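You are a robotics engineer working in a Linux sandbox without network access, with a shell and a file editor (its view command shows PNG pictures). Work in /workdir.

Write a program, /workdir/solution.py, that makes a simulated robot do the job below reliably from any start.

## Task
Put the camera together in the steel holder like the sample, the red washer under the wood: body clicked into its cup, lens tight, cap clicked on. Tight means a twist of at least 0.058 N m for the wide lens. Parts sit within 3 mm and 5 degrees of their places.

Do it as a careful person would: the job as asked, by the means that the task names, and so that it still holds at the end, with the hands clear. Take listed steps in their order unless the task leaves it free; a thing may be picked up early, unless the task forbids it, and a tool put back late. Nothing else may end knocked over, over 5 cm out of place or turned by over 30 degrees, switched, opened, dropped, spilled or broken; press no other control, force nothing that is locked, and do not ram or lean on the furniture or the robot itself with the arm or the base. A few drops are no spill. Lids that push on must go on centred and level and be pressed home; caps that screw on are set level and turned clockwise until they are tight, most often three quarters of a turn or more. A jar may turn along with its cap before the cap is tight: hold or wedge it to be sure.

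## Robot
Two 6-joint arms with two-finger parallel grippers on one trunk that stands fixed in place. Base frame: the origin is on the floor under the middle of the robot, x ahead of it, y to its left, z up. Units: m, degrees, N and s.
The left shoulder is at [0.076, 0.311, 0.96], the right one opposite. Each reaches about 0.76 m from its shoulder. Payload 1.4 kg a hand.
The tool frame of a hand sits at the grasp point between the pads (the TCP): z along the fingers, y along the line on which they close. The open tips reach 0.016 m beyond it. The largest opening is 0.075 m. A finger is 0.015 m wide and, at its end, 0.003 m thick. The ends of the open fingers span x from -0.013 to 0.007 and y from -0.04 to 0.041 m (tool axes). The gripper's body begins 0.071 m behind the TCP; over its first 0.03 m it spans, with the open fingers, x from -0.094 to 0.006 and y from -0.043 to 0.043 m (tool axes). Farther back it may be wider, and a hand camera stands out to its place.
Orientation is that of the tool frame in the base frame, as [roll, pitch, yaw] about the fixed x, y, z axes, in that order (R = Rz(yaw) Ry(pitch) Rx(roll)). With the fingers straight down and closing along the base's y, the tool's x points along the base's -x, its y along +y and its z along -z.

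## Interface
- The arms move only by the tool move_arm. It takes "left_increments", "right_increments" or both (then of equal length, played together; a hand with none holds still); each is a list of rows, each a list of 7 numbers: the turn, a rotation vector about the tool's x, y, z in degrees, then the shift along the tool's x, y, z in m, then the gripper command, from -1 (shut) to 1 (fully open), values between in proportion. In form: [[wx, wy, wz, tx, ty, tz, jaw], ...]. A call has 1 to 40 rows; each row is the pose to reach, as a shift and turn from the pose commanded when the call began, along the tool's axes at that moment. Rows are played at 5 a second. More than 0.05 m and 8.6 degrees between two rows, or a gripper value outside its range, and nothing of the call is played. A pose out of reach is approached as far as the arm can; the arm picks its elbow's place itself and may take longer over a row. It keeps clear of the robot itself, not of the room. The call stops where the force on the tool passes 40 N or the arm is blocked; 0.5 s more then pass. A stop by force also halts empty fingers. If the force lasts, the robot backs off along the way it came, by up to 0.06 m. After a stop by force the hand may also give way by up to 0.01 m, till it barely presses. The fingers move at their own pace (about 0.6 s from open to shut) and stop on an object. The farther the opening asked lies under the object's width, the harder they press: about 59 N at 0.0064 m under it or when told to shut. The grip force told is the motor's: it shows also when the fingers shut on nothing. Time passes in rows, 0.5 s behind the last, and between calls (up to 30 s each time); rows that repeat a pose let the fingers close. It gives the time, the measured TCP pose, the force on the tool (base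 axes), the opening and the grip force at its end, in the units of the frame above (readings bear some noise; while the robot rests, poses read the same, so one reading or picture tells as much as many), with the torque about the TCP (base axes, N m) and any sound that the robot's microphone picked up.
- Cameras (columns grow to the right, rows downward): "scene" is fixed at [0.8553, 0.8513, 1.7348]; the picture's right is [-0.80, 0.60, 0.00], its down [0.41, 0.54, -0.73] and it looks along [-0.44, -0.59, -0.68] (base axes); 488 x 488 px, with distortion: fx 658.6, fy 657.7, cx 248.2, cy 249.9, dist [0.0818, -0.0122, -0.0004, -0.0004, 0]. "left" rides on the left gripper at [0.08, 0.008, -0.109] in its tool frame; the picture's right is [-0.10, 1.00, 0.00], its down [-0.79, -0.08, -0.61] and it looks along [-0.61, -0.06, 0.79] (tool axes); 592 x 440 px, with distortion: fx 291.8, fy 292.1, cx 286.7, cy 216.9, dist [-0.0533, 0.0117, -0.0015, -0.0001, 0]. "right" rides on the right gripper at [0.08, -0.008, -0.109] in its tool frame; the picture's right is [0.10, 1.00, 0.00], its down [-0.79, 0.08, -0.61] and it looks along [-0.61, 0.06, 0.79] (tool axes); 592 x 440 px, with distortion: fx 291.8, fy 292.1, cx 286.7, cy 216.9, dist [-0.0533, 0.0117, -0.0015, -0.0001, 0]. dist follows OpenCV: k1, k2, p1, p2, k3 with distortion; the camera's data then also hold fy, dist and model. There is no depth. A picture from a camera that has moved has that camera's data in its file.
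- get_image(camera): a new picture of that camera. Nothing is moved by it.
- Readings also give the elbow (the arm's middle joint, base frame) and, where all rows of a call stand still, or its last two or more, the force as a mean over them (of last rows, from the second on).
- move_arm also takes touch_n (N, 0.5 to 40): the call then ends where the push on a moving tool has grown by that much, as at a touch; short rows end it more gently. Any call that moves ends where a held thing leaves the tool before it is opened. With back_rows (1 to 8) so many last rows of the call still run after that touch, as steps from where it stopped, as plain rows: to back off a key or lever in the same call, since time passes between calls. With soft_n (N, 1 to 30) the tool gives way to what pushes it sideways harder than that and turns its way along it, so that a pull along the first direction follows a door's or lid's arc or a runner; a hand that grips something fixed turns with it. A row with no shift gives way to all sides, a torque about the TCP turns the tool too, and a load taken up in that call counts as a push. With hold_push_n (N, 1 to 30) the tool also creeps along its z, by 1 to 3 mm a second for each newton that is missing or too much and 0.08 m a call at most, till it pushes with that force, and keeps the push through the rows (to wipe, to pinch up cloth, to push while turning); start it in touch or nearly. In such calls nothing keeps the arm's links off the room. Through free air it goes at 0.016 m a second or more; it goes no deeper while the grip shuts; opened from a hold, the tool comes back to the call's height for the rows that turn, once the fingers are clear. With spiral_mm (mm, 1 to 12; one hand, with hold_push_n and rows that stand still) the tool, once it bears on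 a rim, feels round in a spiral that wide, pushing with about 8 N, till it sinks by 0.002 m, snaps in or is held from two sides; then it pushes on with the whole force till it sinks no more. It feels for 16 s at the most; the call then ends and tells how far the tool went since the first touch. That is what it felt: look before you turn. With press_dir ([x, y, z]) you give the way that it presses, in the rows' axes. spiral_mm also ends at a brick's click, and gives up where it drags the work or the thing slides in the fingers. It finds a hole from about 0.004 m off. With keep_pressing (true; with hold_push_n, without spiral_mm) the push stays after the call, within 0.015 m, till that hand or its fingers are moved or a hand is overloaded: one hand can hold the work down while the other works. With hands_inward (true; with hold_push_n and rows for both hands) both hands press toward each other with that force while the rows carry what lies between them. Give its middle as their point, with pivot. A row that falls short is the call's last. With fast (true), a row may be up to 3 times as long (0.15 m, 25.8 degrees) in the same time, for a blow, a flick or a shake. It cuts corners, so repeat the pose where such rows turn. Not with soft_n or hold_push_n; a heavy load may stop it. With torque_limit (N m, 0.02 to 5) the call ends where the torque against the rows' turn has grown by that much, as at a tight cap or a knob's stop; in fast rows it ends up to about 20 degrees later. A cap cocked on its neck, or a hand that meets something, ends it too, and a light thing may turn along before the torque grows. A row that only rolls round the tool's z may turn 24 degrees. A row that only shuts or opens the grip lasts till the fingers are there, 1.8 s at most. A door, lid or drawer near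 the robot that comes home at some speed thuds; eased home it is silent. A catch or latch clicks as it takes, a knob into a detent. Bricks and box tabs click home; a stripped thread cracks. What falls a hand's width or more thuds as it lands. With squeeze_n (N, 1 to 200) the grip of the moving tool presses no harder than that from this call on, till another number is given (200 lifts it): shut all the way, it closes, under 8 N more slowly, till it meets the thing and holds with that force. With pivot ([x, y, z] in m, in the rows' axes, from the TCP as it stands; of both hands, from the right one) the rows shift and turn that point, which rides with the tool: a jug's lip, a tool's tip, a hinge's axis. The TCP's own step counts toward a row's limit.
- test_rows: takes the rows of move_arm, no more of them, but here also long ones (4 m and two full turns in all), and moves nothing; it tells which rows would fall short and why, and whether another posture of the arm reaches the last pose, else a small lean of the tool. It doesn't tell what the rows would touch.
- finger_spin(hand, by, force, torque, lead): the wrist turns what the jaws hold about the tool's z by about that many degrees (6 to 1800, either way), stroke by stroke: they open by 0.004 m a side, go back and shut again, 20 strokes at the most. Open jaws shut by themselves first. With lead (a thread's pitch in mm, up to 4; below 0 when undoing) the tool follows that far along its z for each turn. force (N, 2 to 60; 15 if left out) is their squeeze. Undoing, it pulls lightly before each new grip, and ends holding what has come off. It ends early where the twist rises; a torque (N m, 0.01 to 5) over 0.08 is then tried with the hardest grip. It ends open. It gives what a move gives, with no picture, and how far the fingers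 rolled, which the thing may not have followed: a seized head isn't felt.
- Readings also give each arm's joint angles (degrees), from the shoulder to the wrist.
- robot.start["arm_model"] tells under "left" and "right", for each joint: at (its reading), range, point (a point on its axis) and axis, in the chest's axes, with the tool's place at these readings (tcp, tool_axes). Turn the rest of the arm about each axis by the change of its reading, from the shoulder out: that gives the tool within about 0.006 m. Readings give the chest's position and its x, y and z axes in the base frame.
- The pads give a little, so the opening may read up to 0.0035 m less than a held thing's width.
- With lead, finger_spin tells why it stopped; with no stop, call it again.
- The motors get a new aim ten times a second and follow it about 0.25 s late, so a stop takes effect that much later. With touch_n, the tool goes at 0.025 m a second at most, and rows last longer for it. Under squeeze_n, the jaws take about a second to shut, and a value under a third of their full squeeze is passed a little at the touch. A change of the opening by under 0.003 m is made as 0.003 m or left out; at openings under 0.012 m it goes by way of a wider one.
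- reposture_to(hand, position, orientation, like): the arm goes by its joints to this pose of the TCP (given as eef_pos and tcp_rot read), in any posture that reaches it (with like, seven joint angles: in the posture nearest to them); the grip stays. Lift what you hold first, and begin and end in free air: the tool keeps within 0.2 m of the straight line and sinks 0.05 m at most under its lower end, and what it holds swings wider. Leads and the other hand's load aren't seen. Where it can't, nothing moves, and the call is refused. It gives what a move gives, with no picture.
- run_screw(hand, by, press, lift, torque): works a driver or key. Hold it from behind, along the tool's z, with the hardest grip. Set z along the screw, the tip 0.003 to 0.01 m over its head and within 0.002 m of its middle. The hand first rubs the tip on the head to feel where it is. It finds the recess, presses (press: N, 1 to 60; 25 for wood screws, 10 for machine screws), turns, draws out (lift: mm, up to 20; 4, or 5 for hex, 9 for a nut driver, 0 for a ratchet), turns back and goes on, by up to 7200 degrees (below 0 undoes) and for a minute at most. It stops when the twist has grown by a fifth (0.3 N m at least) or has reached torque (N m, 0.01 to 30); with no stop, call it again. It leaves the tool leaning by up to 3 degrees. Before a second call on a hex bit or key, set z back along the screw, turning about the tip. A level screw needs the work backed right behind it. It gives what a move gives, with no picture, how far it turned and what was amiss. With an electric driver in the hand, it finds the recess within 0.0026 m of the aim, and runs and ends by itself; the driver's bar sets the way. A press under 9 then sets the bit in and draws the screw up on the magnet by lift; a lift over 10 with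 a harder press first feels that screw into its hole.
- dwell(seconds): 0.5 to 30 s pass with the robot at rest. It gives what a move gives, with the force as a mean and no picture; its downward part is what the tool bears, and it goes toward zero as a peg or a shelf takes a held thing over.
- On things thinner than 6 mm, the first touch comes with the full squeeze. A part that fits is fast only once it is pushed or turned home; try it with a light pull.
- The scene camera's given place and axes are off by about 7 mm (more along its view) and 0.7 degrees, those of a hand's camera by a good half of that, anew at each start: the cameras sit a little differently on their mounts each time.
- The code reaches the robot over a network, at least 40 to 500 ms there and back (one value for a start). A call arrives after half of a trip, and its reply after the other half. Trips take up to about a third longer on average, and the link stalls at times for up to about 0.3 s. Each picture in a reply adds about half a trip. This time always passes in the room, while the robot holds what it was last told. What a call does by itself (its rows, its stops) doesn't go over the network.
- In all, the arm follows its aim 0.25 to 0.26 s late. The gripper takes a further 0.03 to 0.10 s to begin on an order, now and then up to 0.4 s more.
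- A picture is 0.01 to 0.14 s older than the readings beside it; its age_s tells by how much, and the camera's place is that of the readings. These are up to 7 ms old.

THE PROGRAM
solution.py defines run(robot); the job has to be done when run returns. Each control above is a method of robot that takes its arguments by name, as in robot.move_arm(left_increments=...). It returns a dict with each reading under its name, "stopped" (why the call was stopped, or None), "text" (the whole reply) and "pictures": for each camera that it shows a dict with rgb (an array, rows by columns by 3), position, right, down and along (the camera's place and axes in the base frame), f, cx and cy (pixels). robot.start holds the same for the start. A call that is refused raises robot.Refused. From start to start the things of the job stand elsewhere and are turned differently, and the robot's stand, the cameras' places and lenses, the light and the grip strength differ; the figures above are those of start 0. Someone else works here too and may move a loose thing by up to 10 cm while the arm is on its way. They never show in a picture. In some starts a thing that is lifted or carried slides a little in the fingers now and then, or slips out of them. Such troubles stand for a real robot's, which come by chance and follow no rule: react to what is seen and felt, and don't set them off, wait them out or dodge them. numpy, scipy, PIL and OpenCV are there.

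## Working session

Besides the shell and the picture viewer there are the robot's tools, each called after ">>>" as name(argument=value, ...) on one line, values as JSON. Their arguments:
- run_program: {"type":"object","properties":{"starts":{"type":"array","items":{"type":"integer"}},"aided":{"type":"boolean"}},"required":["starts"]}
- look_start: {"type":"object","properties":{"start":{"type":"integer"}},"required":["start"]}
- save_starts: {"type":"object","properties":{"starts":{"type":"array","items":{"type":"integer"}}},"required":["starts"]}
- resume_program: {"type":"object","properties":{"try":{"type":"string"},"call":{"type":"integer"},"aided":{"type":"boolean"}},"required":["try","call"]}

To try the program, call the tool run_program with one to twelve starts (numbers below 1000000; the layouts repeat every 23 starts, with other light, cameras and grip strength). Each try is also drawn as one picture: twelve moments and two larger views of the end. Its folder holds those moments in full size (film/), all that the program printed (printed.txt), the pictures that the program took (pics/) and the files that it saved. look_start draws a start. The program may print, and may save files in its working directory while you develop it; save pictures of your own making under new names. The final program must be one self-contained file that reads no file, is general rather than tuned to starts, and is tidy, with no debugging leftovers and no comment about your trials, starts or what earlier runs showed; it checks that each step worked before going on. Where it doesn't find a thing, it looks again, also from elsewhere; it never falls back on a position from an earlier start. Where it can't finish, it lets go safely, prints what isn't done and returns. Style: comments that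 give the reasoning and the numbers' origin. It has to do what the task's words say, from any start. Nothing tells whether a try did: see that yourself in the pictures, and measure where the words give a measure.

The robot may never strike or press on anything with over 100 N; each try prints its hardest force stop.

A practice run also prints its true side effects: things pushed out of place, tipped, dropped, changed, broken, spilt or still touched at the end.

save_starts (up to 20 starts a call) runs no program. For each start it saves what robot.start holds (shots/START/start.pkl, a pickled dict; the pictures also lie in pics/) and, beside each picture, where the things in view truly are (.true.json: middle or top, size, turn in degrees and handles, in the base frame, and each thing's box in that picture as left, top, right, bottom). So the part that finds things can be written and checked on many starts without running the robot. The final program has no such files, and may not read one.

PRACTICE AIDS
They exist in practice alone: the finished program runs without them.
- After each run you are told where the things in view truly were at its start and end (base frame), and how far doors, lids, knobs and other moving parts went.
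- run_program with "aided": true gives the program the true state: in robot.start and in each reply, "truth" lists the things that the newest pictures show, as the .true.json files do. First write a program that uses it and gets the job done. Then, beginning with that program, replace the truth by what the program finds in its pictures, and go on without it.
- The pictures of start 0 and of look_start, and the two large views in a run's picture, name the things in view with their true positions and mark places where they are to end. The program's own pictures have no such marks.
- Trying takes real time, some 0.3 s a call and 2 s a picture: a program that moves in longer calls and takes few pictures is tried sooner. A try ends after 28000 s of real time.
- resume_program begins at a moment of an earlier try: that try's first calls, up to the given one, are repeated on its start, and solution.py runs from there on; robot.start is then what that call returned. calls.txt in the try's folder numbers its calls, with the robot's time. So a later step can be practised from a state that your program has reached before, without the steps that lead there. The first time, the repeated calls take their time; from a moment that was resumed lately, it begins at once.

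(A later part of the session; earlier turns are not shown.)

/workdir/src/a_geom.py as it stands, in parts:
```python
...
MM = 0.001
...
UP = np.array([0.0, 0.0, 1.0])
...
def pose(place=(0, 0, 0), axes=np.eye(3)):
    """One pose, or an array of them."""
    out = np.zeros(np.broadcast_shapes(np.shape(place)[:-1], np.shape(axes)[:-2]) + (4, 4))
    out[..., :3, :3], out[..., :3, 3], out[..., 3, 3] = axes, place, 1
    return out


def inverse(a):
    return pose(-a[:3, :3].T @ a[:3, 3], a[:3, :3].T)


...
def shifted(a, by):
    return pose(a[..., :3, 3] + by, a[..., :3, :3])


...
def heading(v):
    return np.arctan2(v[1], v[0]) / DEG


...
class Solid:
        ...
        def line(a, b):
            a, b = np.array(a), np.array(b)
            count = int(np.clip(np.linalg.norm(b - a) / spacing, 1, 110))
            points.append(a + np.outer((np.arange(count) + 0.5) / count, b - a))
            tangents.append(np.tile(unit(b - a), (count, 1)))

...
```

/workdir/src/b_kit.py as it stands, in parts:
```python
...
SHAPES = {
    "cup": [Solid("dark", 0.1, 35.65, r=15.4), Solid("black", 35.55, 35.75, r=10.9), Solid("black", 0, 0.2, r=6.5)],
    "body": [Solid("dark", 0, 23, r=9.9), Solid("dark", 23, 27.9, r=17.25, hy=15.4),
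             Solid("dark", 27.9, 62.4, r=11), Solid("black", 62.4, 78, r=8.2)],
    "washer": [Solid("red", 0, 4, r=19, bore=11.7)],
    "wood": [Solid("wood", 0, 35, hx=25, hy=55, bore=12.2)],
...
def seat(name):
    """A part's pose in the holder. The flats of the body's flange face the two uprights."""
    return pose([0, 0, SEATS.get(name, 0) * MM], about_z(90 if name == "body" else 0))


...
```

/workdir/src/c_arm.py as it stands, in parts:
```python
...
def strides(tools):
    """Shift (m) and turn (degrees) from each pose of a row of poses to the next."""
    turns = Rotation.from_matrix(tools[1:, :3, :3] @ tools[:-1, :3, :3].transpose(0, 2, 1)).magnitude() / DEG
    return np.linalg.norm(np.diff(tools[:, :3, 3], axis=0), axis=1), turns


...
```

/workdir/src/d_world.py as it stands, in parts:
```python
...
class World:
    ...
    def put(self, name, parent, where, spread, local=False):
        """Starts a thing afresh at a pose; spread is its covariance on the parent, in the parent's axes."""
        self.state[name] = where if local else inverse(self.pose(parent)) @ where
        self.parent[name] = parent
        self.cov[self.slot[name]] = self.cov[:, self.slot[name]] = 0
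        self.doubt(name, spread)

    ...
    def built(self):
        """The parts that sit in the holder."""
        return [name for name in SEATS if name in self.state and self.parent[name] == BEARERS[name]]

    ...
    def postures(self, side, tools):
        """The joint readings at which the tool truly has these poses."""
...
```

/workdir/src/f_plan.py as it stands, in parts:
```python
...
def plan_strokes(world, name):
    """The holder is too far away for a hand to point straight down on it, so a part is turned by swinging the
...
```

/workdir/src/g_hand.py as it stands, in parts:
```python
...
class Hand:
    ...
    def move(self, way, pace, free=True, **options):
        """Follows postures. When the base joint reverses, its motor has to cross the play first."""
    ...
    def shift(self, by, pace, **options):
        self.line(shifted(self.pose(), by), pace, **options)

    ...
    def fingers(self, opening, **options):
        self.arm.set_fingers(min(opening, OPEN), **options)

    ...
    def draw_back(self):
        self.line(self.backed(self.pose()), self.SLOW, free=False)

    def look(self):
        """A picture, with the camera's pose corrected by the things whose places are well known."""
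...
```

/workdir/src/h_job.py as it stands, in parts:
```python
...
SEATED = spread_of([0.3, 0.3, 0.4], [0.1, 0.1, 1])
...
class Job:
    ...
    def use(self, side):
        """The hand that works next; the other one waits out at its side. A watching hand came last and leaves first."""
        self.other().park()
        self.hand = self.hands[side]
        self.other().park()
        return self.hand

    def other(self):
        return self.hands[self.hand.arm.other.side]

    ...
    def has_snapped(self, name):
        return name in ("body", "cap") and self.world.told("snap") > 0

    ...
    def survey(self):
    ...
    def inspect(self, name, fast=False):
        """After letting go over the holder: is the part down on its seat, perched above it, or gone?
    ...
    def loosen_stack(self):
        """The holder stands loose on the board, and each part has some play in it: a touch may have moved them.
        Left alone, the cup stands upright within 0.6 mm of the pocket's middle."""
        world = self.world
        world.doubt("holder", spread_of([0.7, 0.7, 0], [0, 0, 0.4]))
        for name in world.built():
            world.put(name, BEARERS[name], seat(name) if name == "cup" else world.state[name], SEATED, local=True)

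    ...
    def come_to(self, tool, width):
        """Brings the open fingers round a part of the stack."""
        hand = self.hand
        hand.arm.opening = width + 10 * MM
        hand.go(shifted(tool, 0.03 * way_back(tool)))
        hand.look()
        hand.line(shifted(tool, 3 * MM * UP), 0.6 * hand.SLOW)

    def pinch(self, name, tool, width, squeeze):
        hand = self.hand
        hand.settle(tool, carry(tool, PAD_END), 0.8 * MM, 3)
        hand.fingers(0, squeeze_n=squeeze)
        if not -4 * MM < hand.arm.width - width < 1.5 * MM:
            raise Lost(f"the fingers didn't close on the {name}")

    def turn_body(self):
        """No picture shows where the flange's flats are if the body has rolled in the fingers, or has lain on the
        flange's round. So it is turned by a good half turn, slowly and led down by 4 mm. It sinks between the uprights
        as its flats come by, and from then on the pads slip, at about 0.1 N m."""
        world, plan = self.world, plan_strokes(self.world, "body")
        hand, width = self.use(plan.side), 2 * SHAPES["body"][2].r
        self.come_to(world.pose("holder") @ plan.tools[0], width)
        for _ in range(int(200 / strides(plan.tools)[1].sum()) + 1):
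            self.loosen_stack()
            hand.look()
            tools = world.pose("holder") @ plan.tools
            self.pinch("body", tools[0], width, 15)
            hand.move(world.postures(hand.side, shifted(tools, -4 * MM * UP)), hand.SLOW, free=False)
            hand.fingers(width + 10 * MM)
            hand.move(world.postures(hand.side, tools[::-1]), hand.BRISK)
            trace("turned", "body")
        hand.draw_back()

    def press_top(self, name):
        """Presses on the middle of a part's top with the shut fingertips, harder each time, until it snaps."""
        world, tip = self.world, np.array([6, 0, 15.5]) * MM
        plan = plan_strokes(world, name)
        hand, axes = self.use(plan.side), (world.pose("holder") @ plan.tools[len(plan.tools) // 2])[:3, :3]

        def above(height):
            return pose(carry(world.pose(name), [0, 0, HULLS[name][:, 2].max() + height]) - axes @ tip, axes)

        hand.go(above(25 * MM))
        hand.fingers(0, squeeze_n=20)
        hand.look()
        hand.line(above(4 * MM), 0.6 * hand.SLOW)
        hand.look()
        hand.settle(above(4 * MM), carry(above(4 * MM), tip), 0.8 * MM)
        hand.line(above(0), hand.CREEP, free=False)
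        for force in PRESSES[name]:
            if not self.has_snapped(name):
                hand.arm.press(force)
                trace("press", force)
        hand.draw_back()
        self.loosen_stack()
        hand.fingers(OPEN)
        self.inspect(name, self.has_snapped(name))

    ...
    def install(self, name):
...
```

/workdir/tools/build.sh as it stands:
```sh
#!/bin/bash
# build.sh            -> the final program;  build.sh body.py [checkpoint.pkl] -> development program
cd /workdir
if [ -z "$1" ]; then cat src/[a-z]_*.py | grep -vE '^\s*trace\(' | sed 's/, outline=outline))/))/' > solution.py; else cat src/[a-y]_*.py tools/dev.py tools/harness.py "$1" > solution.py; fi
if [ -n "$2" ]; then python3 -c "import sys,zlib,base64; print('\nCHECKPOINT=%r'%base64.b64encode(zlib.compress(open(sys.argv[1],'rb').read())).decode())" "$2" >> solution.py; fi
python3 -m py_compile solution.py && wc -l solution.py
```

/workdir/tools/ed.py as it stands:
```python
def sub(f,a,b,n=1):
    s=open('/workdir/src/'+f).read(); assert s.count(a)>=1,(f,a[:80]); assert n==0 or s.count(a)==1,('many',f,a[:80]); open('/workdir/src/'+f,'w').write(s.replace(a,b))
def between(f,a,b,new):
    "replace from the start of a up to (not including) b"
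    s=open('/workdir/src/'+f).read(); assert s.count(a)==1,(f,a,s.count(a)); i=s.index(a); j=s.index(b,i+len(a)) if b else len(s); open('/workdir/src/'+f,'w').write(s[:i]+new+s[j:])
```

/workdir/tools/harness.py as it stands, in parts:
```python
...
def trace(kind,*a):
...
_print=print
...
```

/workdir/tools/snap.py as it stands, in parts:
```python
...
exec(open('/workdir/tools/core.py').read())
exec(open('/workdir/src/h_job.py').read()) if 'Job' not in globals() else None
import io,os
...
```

```bash
cd /workdir && cat src/e_find.py
```

```text
# ---------------------------------------------------------------- finding things

def find_board(world, picture):
    """Looks for the white board on the brown table, anywhere in front of the robot. True if it is found."""
    cell, corner = 4 * MM, np.array([0.1, -0.75])
    x, y = np.meshgrid(corner[0] + cell * np.arange(225), corner[1] + cell * np.arange(375), indexing="ij")
    local = carry(inverse(world.pose(picture.camera)), np.c_[x.ravel(), y.ravel(), np.full(x.size, BOARD_HEIGHT)])
    colour = picture.sample(picture.project(local).reshape(*x.shape, 2))
    # Red less blue, over brightness: about 0 on the board and 0.6 on the table.
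    brown = np.clip(colour[..., 1] / (colour[..., 0] + 20) / 0.2 - 1.2, -1, 1) * picture.shows(local).reshape(x.shape)
    u, v = np.meshgrid(*2 * [cell * np.arange(-88, 89)], indexing="ij")
    seeds = []
    for yaw in range(-21, 22, 3):
        inside = np.abs(np.stack([u, v], -1) @ about_z(yaw)[:2, :2]) - SHAPES["board"][0].high[:2]
        rim = np.sign(inside.max(-1)) * (np.abs(inside.max(-1)) < 16 * MM)
        match = cv2.matchTemplate(brown.astype(np.float32), rim.astype(np.float32), cv2.TM_CCORR)
        at = corner + cell * (np.array(np.unravel_index(match.argmax(), match.shape)) + 88)
        seeds.append((match.max(), pose([*at, BOARD_HEIGHT], about_z(yaw))))
    world.put("board", None, max(seeds, key=lambda seed: seed[0])[1], spread_of([20, 20, 1], [0.1, 0.1, 2.5]))
    for name, (x, y) in FIXTURES.items():
        world.put(name, "board", pose([x * MM, y * MM, 0]), spread_of([2, 2, 0.1], [0.05, 0.05, 1]), local=True)
    if world.fit(picture, ["board", *FIXTURES], 0.35):
        return True
    for name in ("board", *FIXTURES):
        world.forget(name)
    return False


def take_bearings(world, picture):
    """Corrects the camera's pose by the board and what stands on it. Half of the holder's outline or more lies on
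    edges as a rule; with under a third someone may have moved it, and it is looked for within 0.1 m."""
    stack = ["holder", *world.built()]
    fit = best_fit(world.trials(picture, ["board", "sample", *stack]))
    support = fit.trust[np.isin(fit.owner, stack)] if fit.score else []
    if len(support) > 100 and support.mean() < 0.33:
        world.fit(picture, ["board", "sample"])
        state, cov, fits = world.state, world.cov, []
        for x, y in itertools.product(np.linspace(-0.1, 0.1, 9), repeat=2):
            world.state, world.cov = dict(state), cov.copy()
            world.put("holder", "board", shifted(state["holder"], [x, y, 0]), spread_of([13, 13, 0.1], [0.05, 0.05, 12]), local=True)
            fits += world.trials(picture, stack, 1)
        world.state, world.cov = state, cov
        if best_fit(fits).score > 0.45:
            world.adopt(best_fit(fits))
    elif fit.score > 0.3:
        world.adopt(fit)


# The paints' colours against the board's white, as logarithms of brightness, red over blue and green over both:
# mean and scatter of pixels sampled from hand and scene pictures under several lights.
TINTS = {"dark": [(-1.5, 0, -0.03), (0.38, 0.2, 0.1)], "white": [(-0.25, -0.02, 0), (0.33, 0.12, 0.05)],
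         "table": [(-0.55, 0.64, 0.04), (0.3, 0.14, 0.045)], "wood": [(-1.1, 0.78, -0.045), (0.33, 0.15, 0.045)],
         "blue": [(-0.85, -1.15, -0.08), (0.5, 0.33, 0.12)], "red": [(-1.1, 1.4, -0.6), (0.5, 0.35, 0.2)],
         "brass": [(-0.45, 1.2, 0.32), (0.6, 0.3, 0.13)]}
# Paints of known things that could pass for a part's paint, in the shade at least.
LOOKALIKES = {"dark": ("dark", "black", "steel"), "wood": ("wood", "pale"), "brass": ("brass", "pale"),
              "blue": ("blue",), "red": ("red",)}

# How far a first match may be off (mm, degrees), for a part that lies level and for one tipped over an edge.
LYING, TIPPED = spread_of([4, 4, 0.5], [1, 1, 10]), spread_of([4, 4, 2], [6, 6, 10])
# The ways a part may be tipped: not at all, or by up to 32 degrees to any side.
TILTS = np.array([np.eye(3)] + [turn(about_z(axis)[:, 0] * angle * DEG) for angle in range(2, 33, 2) for axis in range(0, 360, 15)])
# From beyond this (m) the smaller parts are under 20 px wide, too few to tell how they lie.
SIGHT = 0.45


def paint_shares(world, picture):
    """For each paint, how likely each pixel is to show it."""
    if picture.shares is None:
        camera, scene = world.pose(picture.camera), world.scene()
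        points = carry(world.pose("board"), [(x, y, 0) for x in np.arange(-0.11, 0.12, 0.01) for y in np.arange(-0.28, 0.29, 0.01)])
        points = points[picture.shows(carry(inverse(camera), points))]
        bare = [scene[i][1].paint == "white" for i in cast(scene, camera[:3, 3], unit(points - camera[:3, 3]))[1]]
        if sum(bare) > 40 or picture.camera not in world.whites:
            u, v = np.round(picture.project(carry(inverse(camera), points[bare]))).astype(int).T
            colours = picture.rgb[v, u] if sum(bare) > 40 else picture.rgb.reshape(-1, 3)
            world.whites[picture.camera] = np.median(colours[colours.sum(1) >= np.median(colours.sum(1))], axis=0)
        smooth = cv2.GaussianBlur(picture.rgb.astype(np.float32), (0, 0), 0.9)
        tint = (np.log((smooth + 8) / (world.whites[picture.camera] + 8)) @ OPPONENT.T).astype(np.float32)
        # Black holes count as dark, and glare as white.
        tint[..., 0] = np.clip(tint[..., 0], -1.6, 0)
        odds = {paint: np.exp(-0.5 * (((tint - np.float32(mean)) / np.float32(scatter)) ** 2).sum(2)) / float(np.prod(scatter))
                for paint, (mean, scatter) in TINTS.items()}
        total = sum(odds.values()) + 0.02
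        picture.shares = {paint: value / total for paint, value in odds.items()}
    return picture.shares


def likeness(world, picture, name):
    """How well the colours bear out a part's pose: the share of its paint where it should show, less the share
    close around it. Also gives how much of the part is in sight, and how much of its surroundings."""
    camera, paint = world.pose(picture.camera), SHAPES[name][0].paint
    local = carry(inverse(camera) @ world.pose(name), HULLS[name])
    if not picture.shows(local).any() or local[:, 2].min() < 0.02:
        return 0, 0, 0
    low, high = picture.project(local).min(0), picture.project(local).max(0)
    step = max(np.sqrt(np.prod(high - low)) / 36, 1)
    pixels = np.stack(np.meshgrid(*[np.arange(a - 5 * step, b + 5 * step, step) for a, b in zip(low, high)]), -1)
    local, shape, scene = picture.rays(pixels.reshape(-1, 2)), pixels.shape[:2], world.scene()
    rays, shown = local @ camera[:3, :3].T, picture.shows(local).reshape(shape)
    whole = (cast([entry for entry in scene if entry[0] == name], camera[:3, 3], rays)[1] >= 0).reshape(shape)
    first = cast(scene, camera[:3, 3], rays)[1].reshape(shape)
    seen = shown & (np.array([entry[0] for entry in scene] + [""])[first] == name)
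    paints = np.array([entry[1].paint for entry in scene] + ["table"])[first]
    near, far = (cv2.dilate(whole.astype(np.uint8), np.ones((size, size), np.uint8)) > 0 for size in (3, 9))
    inside, around = seen & (paints != "steel"), shown & far & ~near & ~np.isin(paints, LOOKALIKES[paint])
    shares = paint_shares(world, picture)
    own = picture.sample(pixels, shares[paint])
    # Wood where the board should be gives away the wood's own hole, which looks much like the lens.
    odd = np.maximum(own, picture.sample(pixels, shares["wood"]) * (paints == "white"))
    fit = own[inside].sum() / (inside.sum() + 3) - odd[around].sum() / (around.sum() + 3)
    return fit, seen.sum() / (whole.sum() + 1), shown[far & ~near].sum() / ((far & ~near).sum() + 1)


def judged(world, picture, name, tries=2):
    """A part's fit to a picture, not yet adopted, with the sum of what edges and colours say for it as its worth:
    1.2 to 1.7 for a part in plain view, and under 0.9 for most false matches."""
    fits, before = world.trials(picture, [name], tries), world.state
    for fit in fits:
        world.state = fit.state
        colour, fit.in_sight, fit.framed = likeness(world, picture, name)
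        fit.worth = fit.score + colour
    world.state = before
    return max(fits, key=lambda fit: fit.worth, default=SimpleNamespace(worth=0, score=0, in_sight=0, framed=0))


def best_of(world, picture, name, parent, starts, whole):
    """Tries a part at some poses on a parent, each with its spread and a bonus, and gives the best match.
    With whole, a part that is cut off by the picture's edge or the gripper counts less: it could be any length."""
    best = SimpleNamespace(worth=0)
    for where, spread, bonus in starts:
        world.put(name, parent, where, spread, local=True)
        fit = judged(world, picture, name)
        worth = fit.worth + bonus - whole * (2 * max(0.9 - fit.framed, 0) + max(0.7 - fit.in_sight, 0))
        if fit.score and worth > best.worth:
            best = SimpleNamespace(worth=worth, where=fit.state[name], spread=spread)
        world.forget(name)
    return best


def surface(scene, points, side):
    """Heights of the topmost (side 1) or lowest (side -1) face on the plumb lines through some points."""
    eye = points.mean(0) + side * 10 * UP
    rays = unit(points - eye)
    return eye[2] + rays[:, 2] * cast(scene, eye, rays)[0]


def settled(name, guess, eye, scene):
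    """How a part that seems to lie level on the board at guess may truly rest on the scene (all in the board's
    frame): at some height on the line of sight, tilted so that its middle is lowest. Near the bound between two
    ways, 6 mm aside, both are given."""
    hull = carry(guess, HULLS[name])
    middle, foot = hull.mean(0), hull.mean(0) * [1, 1, 0]
    x, y = np.meshgrid(*(np.arange(low, high, 2.5 * MM) for low, high in zip(hull.min(0)[:2], hull.max(0)[:2])))
    points = np.c_[x.ravel(), y.ravel(), np.zeros(x.size)]
    points[:, 2] = surface([(name, solid, guess @ solid.frame) for solid in SHAPES[name]], points, -1)
    points = points[np.isfinite(points[:, 2])] - foot
    rises, ways = points @ TILTS[:, 2].T, []
    for aside, height in itertools.product([(0, 0, 0), (1, 0, 0), (-1, 0, 0), (0, 1, 0), (0, -1, 0)], np.arange(-8, 44, 4) * MM):
        place = foot + (eye - middle) * height / (eye - middle)[2] + 6 * MM * np.array(aside)
        floor = np.maximum(surface(scene, (points + place) * [1, 1, 0], 1), TABLE_HEIGHT - BOARD_HEIGHT)
        heights = (floor[:, None] - rises).max(0)
        best = np.argmin(heights + middle[2] * TILTS[:, 2, 2] + 0.3 * MM * TILTS[:, 2, :2].any(1))
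        # At the steepest tilt it would slide off whatever it leans on.
        if abs(heights[best] - height) < 2.1 * MM and TILTS[best, 2, 2] > np.cos(31 * DEG):
            way = pose([*place[:2], heights[best]], TILTS[best]) @ shifted(guess, -foot)
            if all(angle_between(way[2, :3], other[2, :3]) > 9 or abs(way[2, 3] - other[2, 3]) > 5 * MM for other in ways):
                ways.append(way)
    return ways


def guesses(world, picture, name):
    """Poses on the board (best first) at which a part's silhouette covers a patch of its paint."""
    paint, board = SHAPES[name][0].paint, world.pose("board")
    view = inverse(world.pose(picture.camera)) @ board
    eye = inverse(view)[:3, 3]

    def silhouette(canvas, point_sets, corner=0):
        for points in point_sets:
            if (carry(view, points)[:, 2] > 0.02).all():
                pixels = picture.project(carry(view, points)) - corner
                cv2.fillConvexPoly(canvas, cv2.convexHull(np.round(8 * pixels).astype(np.int32)), 1, shift=3)
        return canvas

    def spot(pixel, height):
        ray = picture.rays(pixel)[0] @ view[:3, :3]
        return eye + ray * (height - eye[2]) / min(ray[2], -0.05)

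    known = [carry(inverse(board) @ frame, solid.hull) for _, solid, frame in world.scene([name]) if solid.paint in LOOKALIKES[paint]]
    blind = cv2.dilate(silhouette(picture.hidden.copy(), known), np.ones((5, 5), np.uint8)) > 0
    evidence = np.where(blind, 0, 2 * paint_shares(world, picture)[paint] - 1).astype(np.float32)
    patches = cv2.morphologyEx((evidence > 0).astype(np.uint8), cv2.MORPH_OPEN, np.ones((3, 3), np.uint8))
    _, _, boxes, middles = cv2.connectedComponentsWithStats(patches)
    found, reach = [], np.linalg.norm(np.ptp(HULLS[name], axis=0))
    for (x, y, width, height, area), middle in zip(boxes[1:], middles[1:]):
        place = spot(middle, 10 * MM)
        scale = picture.focal[0] / np.linalg.norm(place - eye)
        # Parts lie on the board or, when moved or let fall, up to some 12 cm beside it.
        if (np.abs(place[:2]) > [0.25, 0.43]).any() or area < 0.04 * (reach * scale) ** 2 or np.linalg.norm(place - eye) > SIGHT:
            continue
        size = int(reach * scale * 0.8) + 6
        window = np.pad(evidence, size)[y:y + height + 2 * size + 1, x:x + width + 2 * size + 1]
        for rest, cost in resting_poses(name):
            centre = carry(rest, HULLS[name]).mean(0)
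            where = shifted(rest, spot(middle, centre[2]) - centre)
            inside = silhouette(np.zeros((2 * size + 1,) * 2, np.uint8),
                                [carry(where @ solid.frame, solid.hull) for solid in SHAPES[name]], middle - size)
            around = cv2.dilate(inside, np.ones((2 * int(3 * MM * scale) + 3,) * 2, np.uint8)) - inside
            match = cv2.matchTemplate(window, np.float32(inside / (inside.sum() + 1) - around / (around.sum() + 1)), cv2.TM_CCORR)
            best = np.array(np.unravel_index(match.argmax(), match.shape))[::-1] + [x, y]
            found.append((match.max() / 2 - 0.02 * cost, shifted(rest, spot(best, centre[2]) - centre)))
    return [where for match, where in sorted(found, key=lambda f: -f[0]) if match > 0.25]


def best_match(world, picture, name):
    back, starts, tried = inverse(world.pose("board")), [], []
    eye = (back @ world.pose(picture.camera))[:3, 3]
    # Only a part that has fallen can lie on other things than the board and the table.
    under = [(owner, solid, back @ frame) for owner, solid, frame in world.scene([name]) if name == world.fallen or solid.paint == "white"]
    for guess in guesses(world, picture, name):
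        hull = carry(guess, HULLS[name])
        if len(tried) < 4 and all(np.linalg.norm(hull[:, None] - other, axis=2).min(1).max() > 9 * MM for other in tried):
            tried.append(hull)
            for where in settled(name, guess, eye, under):
                level = where[2, :3] @ guess[2, :3] > 0.9999
                starts.append((where, LYING if level else TIPPED, 0.05 * level))
            # One view can't tell a ring on its post from one lying just behind it, which the post rules out.
            if name in POSTS and np.linalg.norm(guess[:2, 3] - np.array(POSTS[name]) * MM) < 25 * MM:
                starts.append((pose(np.array([*POSTS[name], POST_HEIGHT]) * MM), spread_of([1.5, 1.5, 0.5], [1, 1, 1]), 0.3))
    return best_of(world, picture, name, "board", starts, whole=True)


def search(world, picture, names, least):
    """Looks for loose parts in a picture and adds those found to the world. The dark parts resemble each other,
    so the best match is always taken first, and its pixels are then spoken for."""
    missing, best = list(names), {}
    while missing:
        best.update({name: best_match(world, picture, name) for name in missing if name not in best})
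        name = max(missing, key=lambda n: best[n].worth)
        if best[name].worth < least:
            world.leads.update({name: carry(world.pose("board"), best[name].where[:3, 3]) for name in missing if best[name].worth > 0.7})
            return
        world.put(name, "board", best[name].where, best[name].spread, local=True)
        if world.fit(picture, [name]) and name == "cup":
            orient_cup(world, picture)
        missing.remove(name)
        best = {other: match for other, match in best.items()
                if name != "wood" and SHAPES[other][0].paint != SHAPES[name][0].paint}


def refresh(world, picture, name):
    """Corrects a loose part by a picture and gives the match's worth. The part may have been moved, and from afar
    a standing cup can pass for a lying one, so a middling fit has to hold its own against a fresh search."""
    world.doubt(name, spread_of([1.2, 1.2, 0.2], [0.6, 0.6, 1.5]))
    fit, state, cov = judged(world, picture, name), dict(world.state), world.cov.copy()
    if fit.worth < 1.35:
        least = max(fit.worth + 0.2, 1.15)
        world.forget(name)
        search(world, picture, [name], least)
        if name in world.state:
            return least
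        world.state, world.cov = state, cov
    if fit.worth > 0.75:
        world.adopt(fit)
        if name == "cup":
            orient_cup(world, picture)
    return fit.worth


def review(world, picture, names, least=1.15):
    """Corrects the loose parts that are in plain view, and looks anew for those that aren't where they were."""
    for name in [name for name in names if name in world.state]:
        near = np.linalg.norm((world.pose(name) - world.pose(picture.camera))[:3, 3]) < SIGHT
        if near and likeness(world, picture, name)[1] > 0.7 and refresh(world, picture, name) < 0.7:
            world.lose(name)
    search(world, picture, [name for name in names if name not in world.state], least)


def orient_cup(world, picture):
    """The cup's outline is the same both ways round, but its three white rings lie nearer to its closed end.
    Each ring that shows adds up to 0.1 in favour of one way."""
    view = inverse(world.pose(picture.camera)) @ world.pose("cup")
    angles = (heading(inverse(view)[:3, 3]) + np.arange(-50, 51, 5)) * DEG
    heights, radius, length = np.arange(0, 35.6, 0.25), SHAPES["cup"][0].r, SHAPES["cup"][0].high[2] / MM
    points = carry(view, [(radius * np.cos(a), radius * np.sin(a), z * MM) for z in heights for a in angles])
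    bright = np.log(picture.sample(picture.project(points).reshape(len(heights), -1, 2))[..., 0] + 8)
    ridge = bright - np.maximum(np.roll(bright, 7, 0), np.roll(bright, -7, 0))
    shown = picture.shows(points).reshape(ridge.shape)
    ridge = np.clip((ridge * shown).sum(1) / (shown.sum(1) + 1), 0, 0.1)
    same, other = (max(np.interp(rings + shift, heights, ridge).sum() for shift in np.arange(-1.5, 1.6, 0.25))
                   for rings in (CUP_RINGS, length - CUP_RINGS))
    if other > same + 0.1:
        world.state["cup"] = world.state["cup"] @ pose([0, 0, length * MM], about_y(180))
```

```bash
cd /workdir && sed -n 43,137p src/g_hand.py
```

```text
    def travel(self, goal):
        """Goes to a posture on the lowest arc that keeps 15 mm from everything, less only near its two ends.
        Lifting by the shoulder alone is always in reach, and a part that slips out doesn't fall far. Where every
        arc is too close, as under the wood's overhang, the hand also leaves or comes 5 cm along its fingers."""
        world, arm, share = self.world, self.arm, np.linspace(0, 1, 50)
        if arm.adrift:
            arm.jump(arm.joints + arm.band.mean(0))
        scene, best = obstacles(world, [self.held]) + arm_boxes(world, arm.other.side), None

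        def drawn_back(joints):
            tool = chain(arm.base, joints)[0]
            way = solve_joints(arm.base, shifted(tool, -np.outer(np.linspace(0, 0.05, 8), tool[:3, 2])))
            return [joints[None]] + [way] * bool(leeway(way[-1]) > 0)

        for out, back, lift in itertools.product(drawn_back(arm.joints), drawn_back(goal), (0, 2, 4, 6, 9, 12, 16, 21, 27)):
            across = np.clip((share - 0.1) / 0.8, 0, 1) if lift else share
            way = out[-1] + np.outer(across, back[-1] - out[-1])
            way[:, 1] -= lift * np.sin(np.clip(np.minimum(share, 1 - share) / 0.25, 0, 1) * np.pi / 2)
            way = np.vstack([out[:-1], way, back[-2::-1]])
            tools = np.array([world.tool(self.side, joints) for joints in way])
            # Empty fingers change their opening on the way.
            gap = np.min([hand_gaps(scene, tools, width) for width in {arm.width, arm.width if self.held else arm.opening}], 0)
            if self.held:
                hull = carry(world.state[self.held], HULLS[self.held])
                gap = np.minimum(gap, gaps(scene, hull @ tools[:, :3, :3].transpose(0, 2, 1) + tools[:, None, :3, 3], 0).min(1))
            from_ends = [gap[end] + 0.25 * np.linalg.norm(tools[:, :3, 3] - tools[end, :3, 3], axis=1) for end in (0, -1)]
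            lack = (np.minimum(np.minimum(*from_ends), 15 * MM) - gap).max()
            if best is None or lack < best[0] - 0.5 * MM:
                best = lack, way
                trace("candidate", len(out), len(back), lift, lack / MM, gap[0] / MM, gap[-1] / MM, gap.min() / MM)
            if lack < 1 * MM:
                break
        trace("travel")
        self.move(best[1][1:], self.BRISK)

    def go(self, tool):
        self.travel(self.world.postures(self.side, tool))

    def park(self):
        if not self.parked:
            self.travel(self.rest)
            self.parked = True

    def arc(self, point):
        """How a point that rides with the tool moves for one degree of the shoulder."""
        return about_point(joint_rates(self.arm.base, self.arm.joints), point - self.arm.read[:3, 3])[:3, 1]

    def dip(self, point, depth):
        """Lowers a point by the shoulder alone: one joint's scatter lies along its arc and so can't spoil the aim."""
        self.move(self.arm.joints - np.eye(6)[1] * depth / self.arc(point)[2], self.CREEP, free=False)

    def rub(self, by, radius):
        """Shifts the hand by way of a spiral, out to a radius and back: a part that rests on a rim sinks where it fits.
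        While it rests there, the soft arm gives way outward by half of what it is kept from sinking, and is led against that."""
        angles = np.linspace(0, 4 * np.pi, 33)
        give = joint_rates(self.arm.base, self.arm.joints)[:3] @ self.arm.bend(UP)
        spiral = radius * np.c_[np.cos(angles), np.sin(angles), 0 * angles] + by[2] * (give / give[2] - UP)
        spiral *= np.minimum(np.minimum(angles, angles[::-1]) / np.pi, 1)[:, None]
        way = self.world.postures(self.side, shifted(self.pose(), by + spiral))
        way[:, 0] += np.sign(np.gradient(way[:, 0])) * self.arm.PLAY - self.arm.lag
        self.move(way, self.CREEP / 2, free=False)

    def settle(self, goal, point, tolerance, tries=6, along=UP):
        """Corrects the pose until a point that rides with the tool is within tolerance of where goal puts it.
        The distance along the way it is to go next, and angles (1 degree as 0.25 mm), count less, and not at all
        within the arm's own scatter. Every joint that stirs adds scatter, so few are used."""
        weights = np.diag(np.r_[1, 1, 0.25, np.full(3, 0.25 * MM / DEG)])
        weights[:2, 2] = -along[:2] / along[2]
        allowed = 0.25 * MM * np.array([0, 0, 1.3, 0.7, 0.7, 0.7])
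        for _ in range(tries):
            lever = point - goal[:3, 3]
            error = weights @ about_point(twist_between(self.pose(), goal)[:, None], lever)[:, 0]
            if np.linalg.norm(np.maximum(np.abs(error) - allowed, 0)) < tolerance:
                return
            rates = weights @ about_point(joint_rates(self.arm.base, self.arm.joints), lever)
            scatter = (self.SCATTER * np.linalg.norm(rates, axis=0)) ** 2
            choices = []
            for used in list(itertools.product((0, 1), repeat=6))[1:]:
                step = np.linalg.solve((rates * used).T @ (rates * used) + (0.1 * MM) ** 2 * np.eye(6), (rates * used).T @ error)
                choices.append((np.sum((error - rates @ step) ** 2) + 0.3 * scatter @ used, step))
            self.move(self.arm.joints + min(choices, key=lambda c: c[0])[1], self.CREEP)

    def fingers(self, opening, **options):
        self.arm.set_fingers(min(opening, OPEN), **options)

    def holds(self):
        """Whether the fingers still press on the part they took."""
        return self.held is not None and abs(self.arm.width - self.held_width) < 4 * MM and self.arm.squeeze > 2

    def backed(self, tool):
        """A pose drawn back by 40 mm, or by more until shut fingers would be 8 mm from everything."""
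        tools = shifted(tool, np.outer([0.04, 0.055, 0.07, 0.085, 0.1], way_back(tool)))
        in_reach = leeway(self.world.postures(self.side, tools)) > -3
        return tools[np.argmax(np.where(in_reach, hand_gaps(obstacles(self.world), tools, 0, 8 * MM), -np.inf))]
```

```bash
cd /workdir && cp keep/sol_060.py solution.py; for d in runs/053_start* runs/059_start* runs/050_start*; do echo -n "$(basename $d | cut -c10-) "; grep -E ' take wood' $d/trace.txt | awk '{k=$6" "$7" "$9" "$10} $9=="t90"{l=k} NR==1{f=k} END{printf "%s -> %s", f, l}'; grep -E 'plan wood' $d/trace.txt | awk '{printf " | %s %s %s", substr($4,1,1),$5,$6}'; echo; done; ls tools
```

```text
185 -175.0 -234.0 t0 y-22 -> -116.9 -43.6 t90 y38 | r relay c11.6 | r final c1.6
186 -130.0 -103.0 t0 y10 ->  | l final c1.7
187 -122.0 -150.0 t0 y0 ->  | l final c2.7 | l final c6.0
188 -157.0 -239.0 t0 y-43 -> -147.9 -80.6 t90 y38 | r relay c11.7 | l final c1.8
189 -122.0 -150.0 t0 y0 -> -146.3 -202.7 t90 y36 | r relay c12.2 | r final c2.1
190 -158.0 -208.0 t0 y167 -> -151.4 -236.3 t90 y-143 | r relay c11.8 | r final c2.0
191 -195.7 155.5 t11 y8 ->  | r final c1.7 | r final c5.5
192 -122.0 -150.0 t0 y0 ->  | r final c1.7
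193 -160.0 -190.0 t0 y-49 -> -122.1 -86.0 t90 y69 | r relay c11.8 | r final c1.6
194 -154.0 -208.0 t0 y139 -> -114.5 44.6 t90 y-140 | r relay c11.9 | r relay c20.4 | r final c1.5 | r final c1.5
195 -133.0 -210.0 t0 y-14 ->  | l final c0.9
201 -122.0 -150.0 t0 y0 ->  | l final c1.2
196 -151.0 -179.0 t0 y167 -> -122.1 -76.4 t90 y-142 | r relay c11.3 | r final c1.5
197 -158.0 -174.0 t0 y164 ->  | l final c0.9
198 -155.0 -227.7 t0 y-47 -> -119.1 -5.7 t90 y40 | r relay c13.3 | r relay c13.0 | l final c2.9 | l final c6.2
199 -167.0 -220.0 t0 y-43 ->  | l final c1.3
200 -154.0 -194.0 t0 y-166 ->  | r final c1.7
202 -122.0 -150.0 t0 y0 ->  | r final c1.9
145 -197.7 155.5 t11 y9 ->  | r final c1.8
160 -169.0 -223.0 t0 y-158 -> -144.6 -162.7 t90 y37 | r relay c11.6 | r final c1.9 | r final c1.2
162 -175.0 -234.0 t0 y-22 -> -117.9 -43.6 t90 y38 | r relay c11.6 | r final c1.6
170 -160.0 -190.0 t0 y-49 -> -117.9 -83.6 t90 y38 | r relay c11.8 | r relay c12.2 | r final c1.6 | r final c4.7
a_geom_old.py
an1.py
an2.py
an3.py
an4.py
an5.py
ba0.py
band.py
build.sh
captest.py
ck.py
core.py
ctl.py
deaf.py
dev.py
ed.py
f.sh
fing.py
fing2.py
fit1.py
fit2.py
full.py
geo.py
harness.py
jumps.py
kin.py
lg.py
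mont.py
par.json
probe.py
pull2.py
pull3.py
pulltest.py
reach.py
reach2.py
rubtest.py
sheet.py
sm.sh
snap.py
surv.py
t1.py
t2.py
t3.py
t4.py
t5.py
t6.py
t7.py
t8.py
t9.py
tl.py
turntest.py
v.py
xlib.py
```

```bash
cd /workdir && cat tools/turntest.py; cat tools/ck.py; sed -n 1,20p src/g_hand.py; ls runs/059_start196/ck_* runs/059_start199/ck_* runs/059_start200/ck_*
```

```text
def body(job,r):
    r.limit=3000
    world=job.world; orig=Job.turn_body; real=lambda: orig(job)
    def many():
        real(); job.hand.look(); trace('TURNED','body')
        for steps in STEPS:
            plan=plan_strokes(world,'body'); hand=job.use(plan.side); tools=world.pose('holder')@plan.tools
            n=min(steps,len(tools)-1)
            job.come_to(tools[n],0.022); job.pinch('body',tools[n],0.022,30)
            hand.shift(7*MM*UP,hand.CREEP,free=False)
            hand.move(world.postures(hand.side,shifted(tools[n::-1],7*MM*UP)),hand.SLOW,free=False)
            hand.line(shifted(tools[0],1*MM*UP),hand.CREEP,free=False)
            hand.fingers(0.03); hand.draw_back(); job.loosen_stack(); job.inspect('body')
            trace('SET','body',n*5,len(tools),world.built())
            if 'body' not in world.built(): world.put('body','cup',inverse(seat('cup'))@shifted(seat('body'),4*MM*UP),SEATED,local=True)
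            real(); job.hand.look(); trace('TURNED','body',r.T['holder'][:2,3]*1e3,heading(r.T['holder'][:3,0]))
    STEPS=[18,4,9,14,2,17]
    def once(self):
        Job.turn_body=orig; many()
    Job.turn_body=once
    job.install('body'); trace('END','body',job.done)
    job.install('washer'); trace('END','washer',job.done)
# ck.py RUN CALL : checkpoint /tmp/ck.pkl from the snapshot at that picture call
import pickle,sys
S=pickle.load(open('/workdir/runs/%s/snaps.pkl'%sys.argv[1],'rb'))
open('/tmp/ck.pkl','wb').write(next(x[3] for x in S if x[0]==int(sys.argv[2])))


# ---------------------------------------------------------------- moving a hand among the things

class Hand:
    """An arm that moves by true poses, looks with its camera and knows what it holds."""

    # Metres a row (five rows a second): through free air, near things, and where parts meet.
    BRISK, SLOW, CREEP = 30 * MM, 10 * MM, 3 * MM
    # Scatter of a small correction, by joint (degrees).
    SCATTER = np.array([0.1, 0.12, 0.12, 0.15, 0.18, 0.12])

    def __init__(self, world, side):
        self.world, self.side, self.arm = world, side, world.arms[side]
        self.rest = np.array([35.0 * SIDES[side], 5, 98, 77, 0, 0])
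        self.held, self.held_width, self.parked = None, 0, False

    def pose(self):
        return self.world.pose(self.side)

runs/059_start196/ck_body_268.pkl
runs/059_start196/ck_cap_609.pkl
runs/059_start196/ck_cup_75.pkl
runs/059_start196/ck_lens_529.pkl
runs/059_start196/ck_plate_416.pkl
runs/059_start196/ck_survey_13.pkl
runs/059_start196/ck_washer_309.pkl
runs/059_start196/ck_wood_367.pkl
runs/059_start199/ck_body_269.pkl
runs/059_start199/ck_cap_599.pkl
runs/059_start199/ck_cup_92.pkl
runs/059_start199/ck_lens_516.pkl
runs/059_start199/ck_plate_396.pkl
runs/059_start199/ck_survey_15.pkl
runs/059_start199/ck_washer_304.pkl
runs/059_start199/ck_wood_359.pkl
runs/059_start200/ck_body_282.pkl
runs/059_start200/ck_cap_602.pkl
runs/059_start200/ck_cup_89.pkl
runs/059_start200/ck_lens_518.pkl
runs/059_start200/ck_plate_401.pkl
runs/059_start200/ck_survey_13.pkl
runs/059_start200/ck_washer_320.pkl
runs/059_start200/ck_wood_366.pkl
```

```bash
cd /workdir && python3 - <<'EOF'
exec(open('/workdir/tools/ed.py').read())
s=open('src/h_job.py').read()
a=s.index('    def turn_body(self):'); b=s.index('    def press_top(self')
old=s[a:b]
open('tools/old_turn.txt','w').write(old)
new='''    def turn_body(self):
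        """No picture shows where the flange's flats are if the body has rolled in the fingers, or has lain on the
        flange's round. So it is turned by a good half turn, borne down on with 1.5 N and rocked by 1.5 mm from one
        upright to the other. It sinks between them as its flats come by; from then on the pads slip, at about 0.1 N m."""
        world, plan = self.world, plan_strokes(self.world, "body")
        hand, width = self.use(plan.side), 2 * SHAPES["body"][2].r
        rocked = shifted(plan.tools, np.outer((-1) ** np.arange(len(plan.tools)), [1.5 * MM, 0, 0]))
        self.come_to(world.pose("holder") @ plan.tools[0], width)
        for _ in range(int(200 / strides(plan.tools)[1].sum()) + 1):
            self.loosen_stack()
            hand.look()
            trace("turning", "body")
            tools = world.pose("holder") @ plan.tools
            self.pinch("body", tools[0], width, 15)
            for load, way in ((-1.5, world.pose("holder") @ rocked), (0, shifted(tools[-1:], -2 * MM * UP))):
                hand.arm.load = load
                hand.move(world.postures(hand.side, way), hand.SLOW, free=False)
            hand.fingers(width + 10 * MM)
            hand.move(world.postures(hand.side, tools[::-1]), hand.BRISK)
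        hand.draw_back()
        self.loosen_stack()
        self.inspect("body", self.has_snapped("body"))

'''
open('src/h_job.py','w').write(s[:a]+new+s[b:])
open('tools/turntest2.py','w').write('''
class Old:
'''+old.replace('            trace("turned", "body")\n','').replace('            hand.look()\n','            hand.look()\n            trace("turning", "body")\n')+'''        self.loosen_stack(); self.inspect("body")

def body(job,r):
    r.limit=3000
    world=job.world; job.survey(); job.install('cup')
    Job.click_body=lambda self: None
    def many(self,name):
        res=[]
        for k,steps in enumerate([9,9,14,14,5,5,17,17,11,11]):
            plan=plan_strokes(world,'body'); hand=job.use(plan.side); tools=world.pose('holder')@plan.tools
            n=min(steps,len(tools)-1)
            job.come_to(tools[n],0.022); job.pinch('body',tools[n],0.022,30)
            hand.shift(7*MM*UP,hand.CREEP,free=False)
            hand.move(world.postures(hand.side,shifted(tools[n::-1],7*MM*UP)),hand.BRISK,free=False)
            hand.line(shifted(tools[0],1*MM*UP),hand.CREEP,free=False)
            hand.fingers(0.03); hand.draw_back(); job.loosen_stack(); job.inspect('body')
            trace('SET','body',k%2,world.built())
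            def keep():
                if 'body' not in world.built(): world.put('body','cup',inverse(seat('cup'))@shifted(seat('body'),4*MM*UP),SEATED,local=True)
            keep()
            (Job.turn_body if k%2 else Old.turn_body)(job)
            trace('TURNED','body',k%2,r.T['holder'][:2,3]*1e3,heading(r.T['holder'][:3,0])); keep()
            res.append('%s%.1f'%('on'[k%2],(inverse(r.T['holder'])@r.T['body'])[2,3]*1e3))
        _print(*res); job.done.append('body')
    Job.click_home=many
    job.install('body')
''')
EOF
tools/build.sh tools/turntest2.py
```

```text
2363 solution.py
```

>>> run_program(starts=[219,220,223], aided=true)

```text
start 219: the program ran to its end; ended at 1858 s after 565 calls; force stops 0; side effects: none; picture: runs/064_start219/film.png
truly, at the start (base frame, m): grooved cup middle [0.517, -0.003, 0.776], turned -31.0 degrees; red washer middle [0.49, 0.165, 0.767], turned -90.0 degrees; door piece middle [0.454, -0.219, 0.775], turned 77.0 degrees; brass plate middle [0.585, 0.17, 0.767], turned -90.0 degrees; camera body middle [0.431, -0.048, 0.772], turned 146.0 degrees; wide lens middle [0.422, 0.144, 0.766], turned -111.0 degrees; lens cap middle [0.415, 0.064, 0.762], turned 177.0 degrees; white kit board middle [0.545, -0.04, 0.766], turned -90.0 degrees; camera sample middle [0.593, -0.23, 0.788], turned -90.0 degrees; camera holder middle [0.605, -0.04, 0.795], turned -90.0 degrees
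truly, at the end (base frame, m): grooved cup middle [0.605, -0.039, 0.788], turned -53.0 degrees; red washer middle [0.49, 0.165, 0.767], turned -90.0 degrees; door piece middle [0.454, -0.219, 0.775], turned 77.0 degrees; brass plate middle [0.585, 0.17, 0.767], turned -90.0 degrees; camera body middle [0.605, -0.039, 0.824], turned -95.0 degrees; wide lens middle [0.422, 0.144, 0.766], turned -111.0 degrees; lens cap middle [0.412, 0.064, 0.761], turned 176.0 degrees; camera holder middle [0.605, -0.04, 0.795], turned -91.0 degrees; white kit board middle [0.545, -0.04, 0.766], turned -90.0 degrees; camera sample middle [0.593, -0.23, 0.788], turned -90.0 degrees; usb cable middle [0.837, 0.033, 0.755]; twist tie middle [0.844, 0.038, 0.756]; camera antenna middle [0.838, 0.1, 0.817], turned to 1.3 degrees (shut 0.0, open 90.0); fisheye lens middle [0.851, 0.108, 0.835], turned -90.0 degrees; usb charger middle [0.88, -0.027, 0.782], turned -163.0 degrees; focus ring middle [0.851, 0.108, 0.824], turned to 60.0 degrees (shut 0.0, open 120.0)
truly, parts that move: left mouse button turns from 0 (shut) to 2 (open) degrees: -0 at the start, -0 to -0 on the way, -0 at the end; right mouse button turns from 0 (shut) to 2 (open) degrees: -0 at the start, -0 to -0 on the way, -0 at the end; down arrow key slides from 0 (shut) to 2 (open) mm: -0 at the start, -0 to -0 on the way, -0 at the end; right control key slides from 0 (shut) to 2 (open) mm: -0 at the start, -0 to -0 on the way, -0 at the end; left arrow key slides from 0 (shut) to 2 (open) mm: -0 at the start, -0 to -0 on the way, -0 at the end; right alt key slides from 0 (shut) to 2 (open) mm: -0 at the start, -0 to -0 on the way, -0 at the end; scroll wheel turns from 0 (shut) to 360 (open) degrees: -0 at the start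, -0 to -0 on the way, -0 at the end; camera antenna turns from 0 (shut) to 90 (open) degrees: 1.3 at the start, 1.3 to 1.3 on the way, 1.3 at the end
o26.6 n26.6 o26.6 n26.6 o26.6 n26.6 o26.6 n26.6 o26.6 n26.6

start 220: the program ran to its end; ended at 1805 s after 570 calls; force stops 0; side effects: none; picture: runs/064_start220/film.png
truly, at the start (base frame, m): grooved cup middle [0.437, -0.079, 0.776], turned 178.0 degrees; red washer middle [0.39, 0.215, 0.767], turned -90.0 degrees; door piece middle [0.347, -0.164, 0.775], turned 74.0 degrees; brass plate middle [0.485, 0.22, 0.767], turned -90.0 degrees; camera body middle [0.351, 0.031, 0.772], turned 97.0 degrees; wide lens middle [0.485, 0.302, 0.766], turned 81.0 degrees; lens cap middle [0.431, -0.017, 0.764], turned -95.0 degrees; camera sample middle [0.493, -0.18, 0.788], turned -90.0 degrees; white kit board middle [0.445, 0.01, 0.766], turned -90.0 degrees; camera holder middle [0.505, 0.01, 0.795], turned -90.0 degrees; left mouse button middle [0.587, 0.419, 0.763], turned to -0.0 degrees (shut 0.0, open 2.0); right mouse button middle [0.607, 0.432, 0.763], turned to -0.0 degrees (shut 0.0, open 2.0); computer mouse middle [0.612, 0.4, 0.762], turned 120.0 degrees; space key middle [0.655, 0.5, 0.759], slid to -0.0 (shut 0.0, open 0.002); letter c key middle [0.656, 0.543, 0.759], slid to -0.0 (shut 0.0, open 0.002)
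truly, at the end (base frame, m): grooved cup middle [0.506, 0.011, 0.788], turned -139.0 degrees; red washer middle [0.391, 0.215, 0.767], turned -90.0 degrees; door piece middle [0.347, -0.164, 0.775], turned 74.0 degrees; brass plate middle [0.486, 0.22, 0.767], turned -90.0 degrees; camera body middle [0.506, 0.011, 0.824], turned -94.0 degrees; wide lens middle [0.486, 0.302, 0.766], turned 81.0 degrees; lens cap middle [0.431, -0.017, 0.764], turned -95.0 degrees; camera holder middle [0.506, 0.01, 0.795], turned -91.0 degrees; white kit board middle [0.445, 0.01, 0.766], turned -90.0 degrees; camera sample middle [0.493, -0.18, 0.788], turned -90.0 degrees; usb cable middle [0.737, 0.083, 0.755]; camera antenna middle [0.738, 0.15, 0.817], turned to 1.3 degrees (shut 0.0, open 90.0); twist tie middle [0.744, 0.088, 0.756]; fisheye lens middle [0.751, 0.158, 0.835], turned -90.0 degrees; usb charger middle [0.78, 0.023, 0.782], turned -163.0 degrees; big usb plug middle [0.753, 0.117, 0.754], turned -19.0 degrees
truly, parts that move: left mouse button turns from 0 (shut) to 2 (open) degrees: -0 at the start, -0 to -0 on the way, -0 at the end; right mouse button turns from 0 (shut) to 2 (open) degrees: -0 at the start, -0 to -0 on the way, -0 at the end; space key slides from 0 (shut) to 2 (open) mm: -0 at the start, -0 to -0 on the way, -0 at the end; letter c key slides from 0 (shut) to 2 (open) mm: -0 at the start, -0 to -0 on the way, -0 at the end; camera antenna turns from 0 (shut) to 90 (open) degrees: 1.3 at the start, 1.3 to 1.3 on the way, 1.3 at the end; scroll wheel turns from 0 (shut) to 360 (open) degrees: -0 at the start, -0 to -0 on the way, -0 at the end; focus ring turns from 0 (shut) to 120 (open) degrees: 60 at the start, 60 to 60 on the way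, 60 at the end; power bank button slides from 0 (shut) to 2 (open) mm: -0 at the start, -0 to -0 on the way, -0 at the end
o26.6 n26.6 o26.6 n26.6 o26.6 n26.6 o26.6 n26.6 o26.6 n26.6

start 223: the program ran to its end; ended at 1929 s after 553 calls; force stops 0; side effects: none; picture: runs/064_start223/film.png
truly, at the start (base frame, m): grooved cup middle [0.477, 0.022, 0.776], turned 27.0 degrees; red washer middle [0.44, 0.115, 0.767], turned -90.0 degrees; door piece middle [0.401, -0.284, 0.775], turned 104.0 degrees; brass plate middle [0.535, 0.12, 0.767], turned -90.0 degrees; camera body middle [0.48, -0.065, 0.772], turned -45.0 degrees; wide lens middle [0.4, -0.153, 0.766], turned 37.0 degrees; lens cap middle [0.384, 0.068, 0.764], turned -8.0 degrees; camera sample middle [0.543, -0.28, 0.788], turned -90.0 degrees; white kit board middle [0.495, -0.09, 0.766], turned -90.0 degrees; camera holder middle [0.555, -0.09, 0.795], turned -90.0 degrees; left mouse button middle [0.637, 0.319, 0.763], turned to -0.0 degrees (shut 0.0, open 2.0); left control key middle [0.654, 0.508, 0.759], slid to -0.0 (shut 0.0, open 0.002); right mouse button middle [0.657, 0.332, 0.763], turned to -0.0 degrees (shut 0.0, open 2.0)
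truly, at the end (base frame, m): grooved cup middle [0.555, -0.09, 0.788], turned -17.0 degrees; red washer middle [0.44, 0.115, 0.767], turned -90.0 degrees; door piece middle [0.401, -0.284, 0.775], turned 104.0 degrees; brass plate middle [0.535, 0.12, 0.767], turned -90.0 degrees; camera body middle [0.555, -0.09, 0.824], turned 85.0 degrees; wide lens middle [0.4, -0.153, 0.766], turned 37.0 degrees; lens cap middle [0.384, 0.068, 0.764], turned -8.0 degrees; camera holder middle [0.555, -0.09, 0.795], turned -91.0 degrees; white kit board middle [0.495, -0.09, 0.766], turned -90.0 degrees; camera sample middle [0.543, -0.28, 0.788], turned -90.0 degrees; usb cable middle [0.787, -0.017, 0.755]; camera antenna middle [0.788, 0.05, 0.817], turned to 1.3 degrees (shut 0.0, open 90.0); twist tie middle [0.794, -0.012, 0.756]; fisheye lens middle [0.801, 0.058, 0.835], turned -90.0 degrees; focus ring middle [0.801, 0.058, 0.824], turned to 60.0 degrees (shut 0.0, open 120.0); usb charger middle [0.83, -0.077, 0.782], turned -163.0 degrees
truly, parts that move: left mouse button turns from 0 (shut) to 2 (open) degrees: -0 at the start, -0 to -0 on the way, -0 at the end; left control key slides from 0 (shut) to 2 (open) mm: -0 at the start, -0 to -0 on the way, -0 at the end; right mouse button turns from 0 (shut) to 2 (open) degrees: -0 at the start, -0 to -0 on the way, -0 at the end; down arrow key slides from 0 (shut) to 2 (open) mm: -0 at the start, -0 to -0 on the way, -0 at the end; right control key slides from 0 (shut) to 2 (open) mm: -0 at the start, -0 to -0 on the way, -0 at the end; left arrow key slides from 0 (shut) to 2 (open) mm: -0 at the start, -0 to -0 on the way, -0 at the end; scroll wheel turns from 0 (shut) to 360 (open) degrees: -0 at the start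, -0 to -0 on the way, -0 at the end; camera antenna turns from 0 (shut) to 90 (open) degrees: 1.3 at the start, 1.3 to 1.3 on the way, 1.3 at the end
o26.6 n26.6 o26.6 n26.6 o26.6 n26.6 o26.6 n26.6 o26.6 n26.6
```

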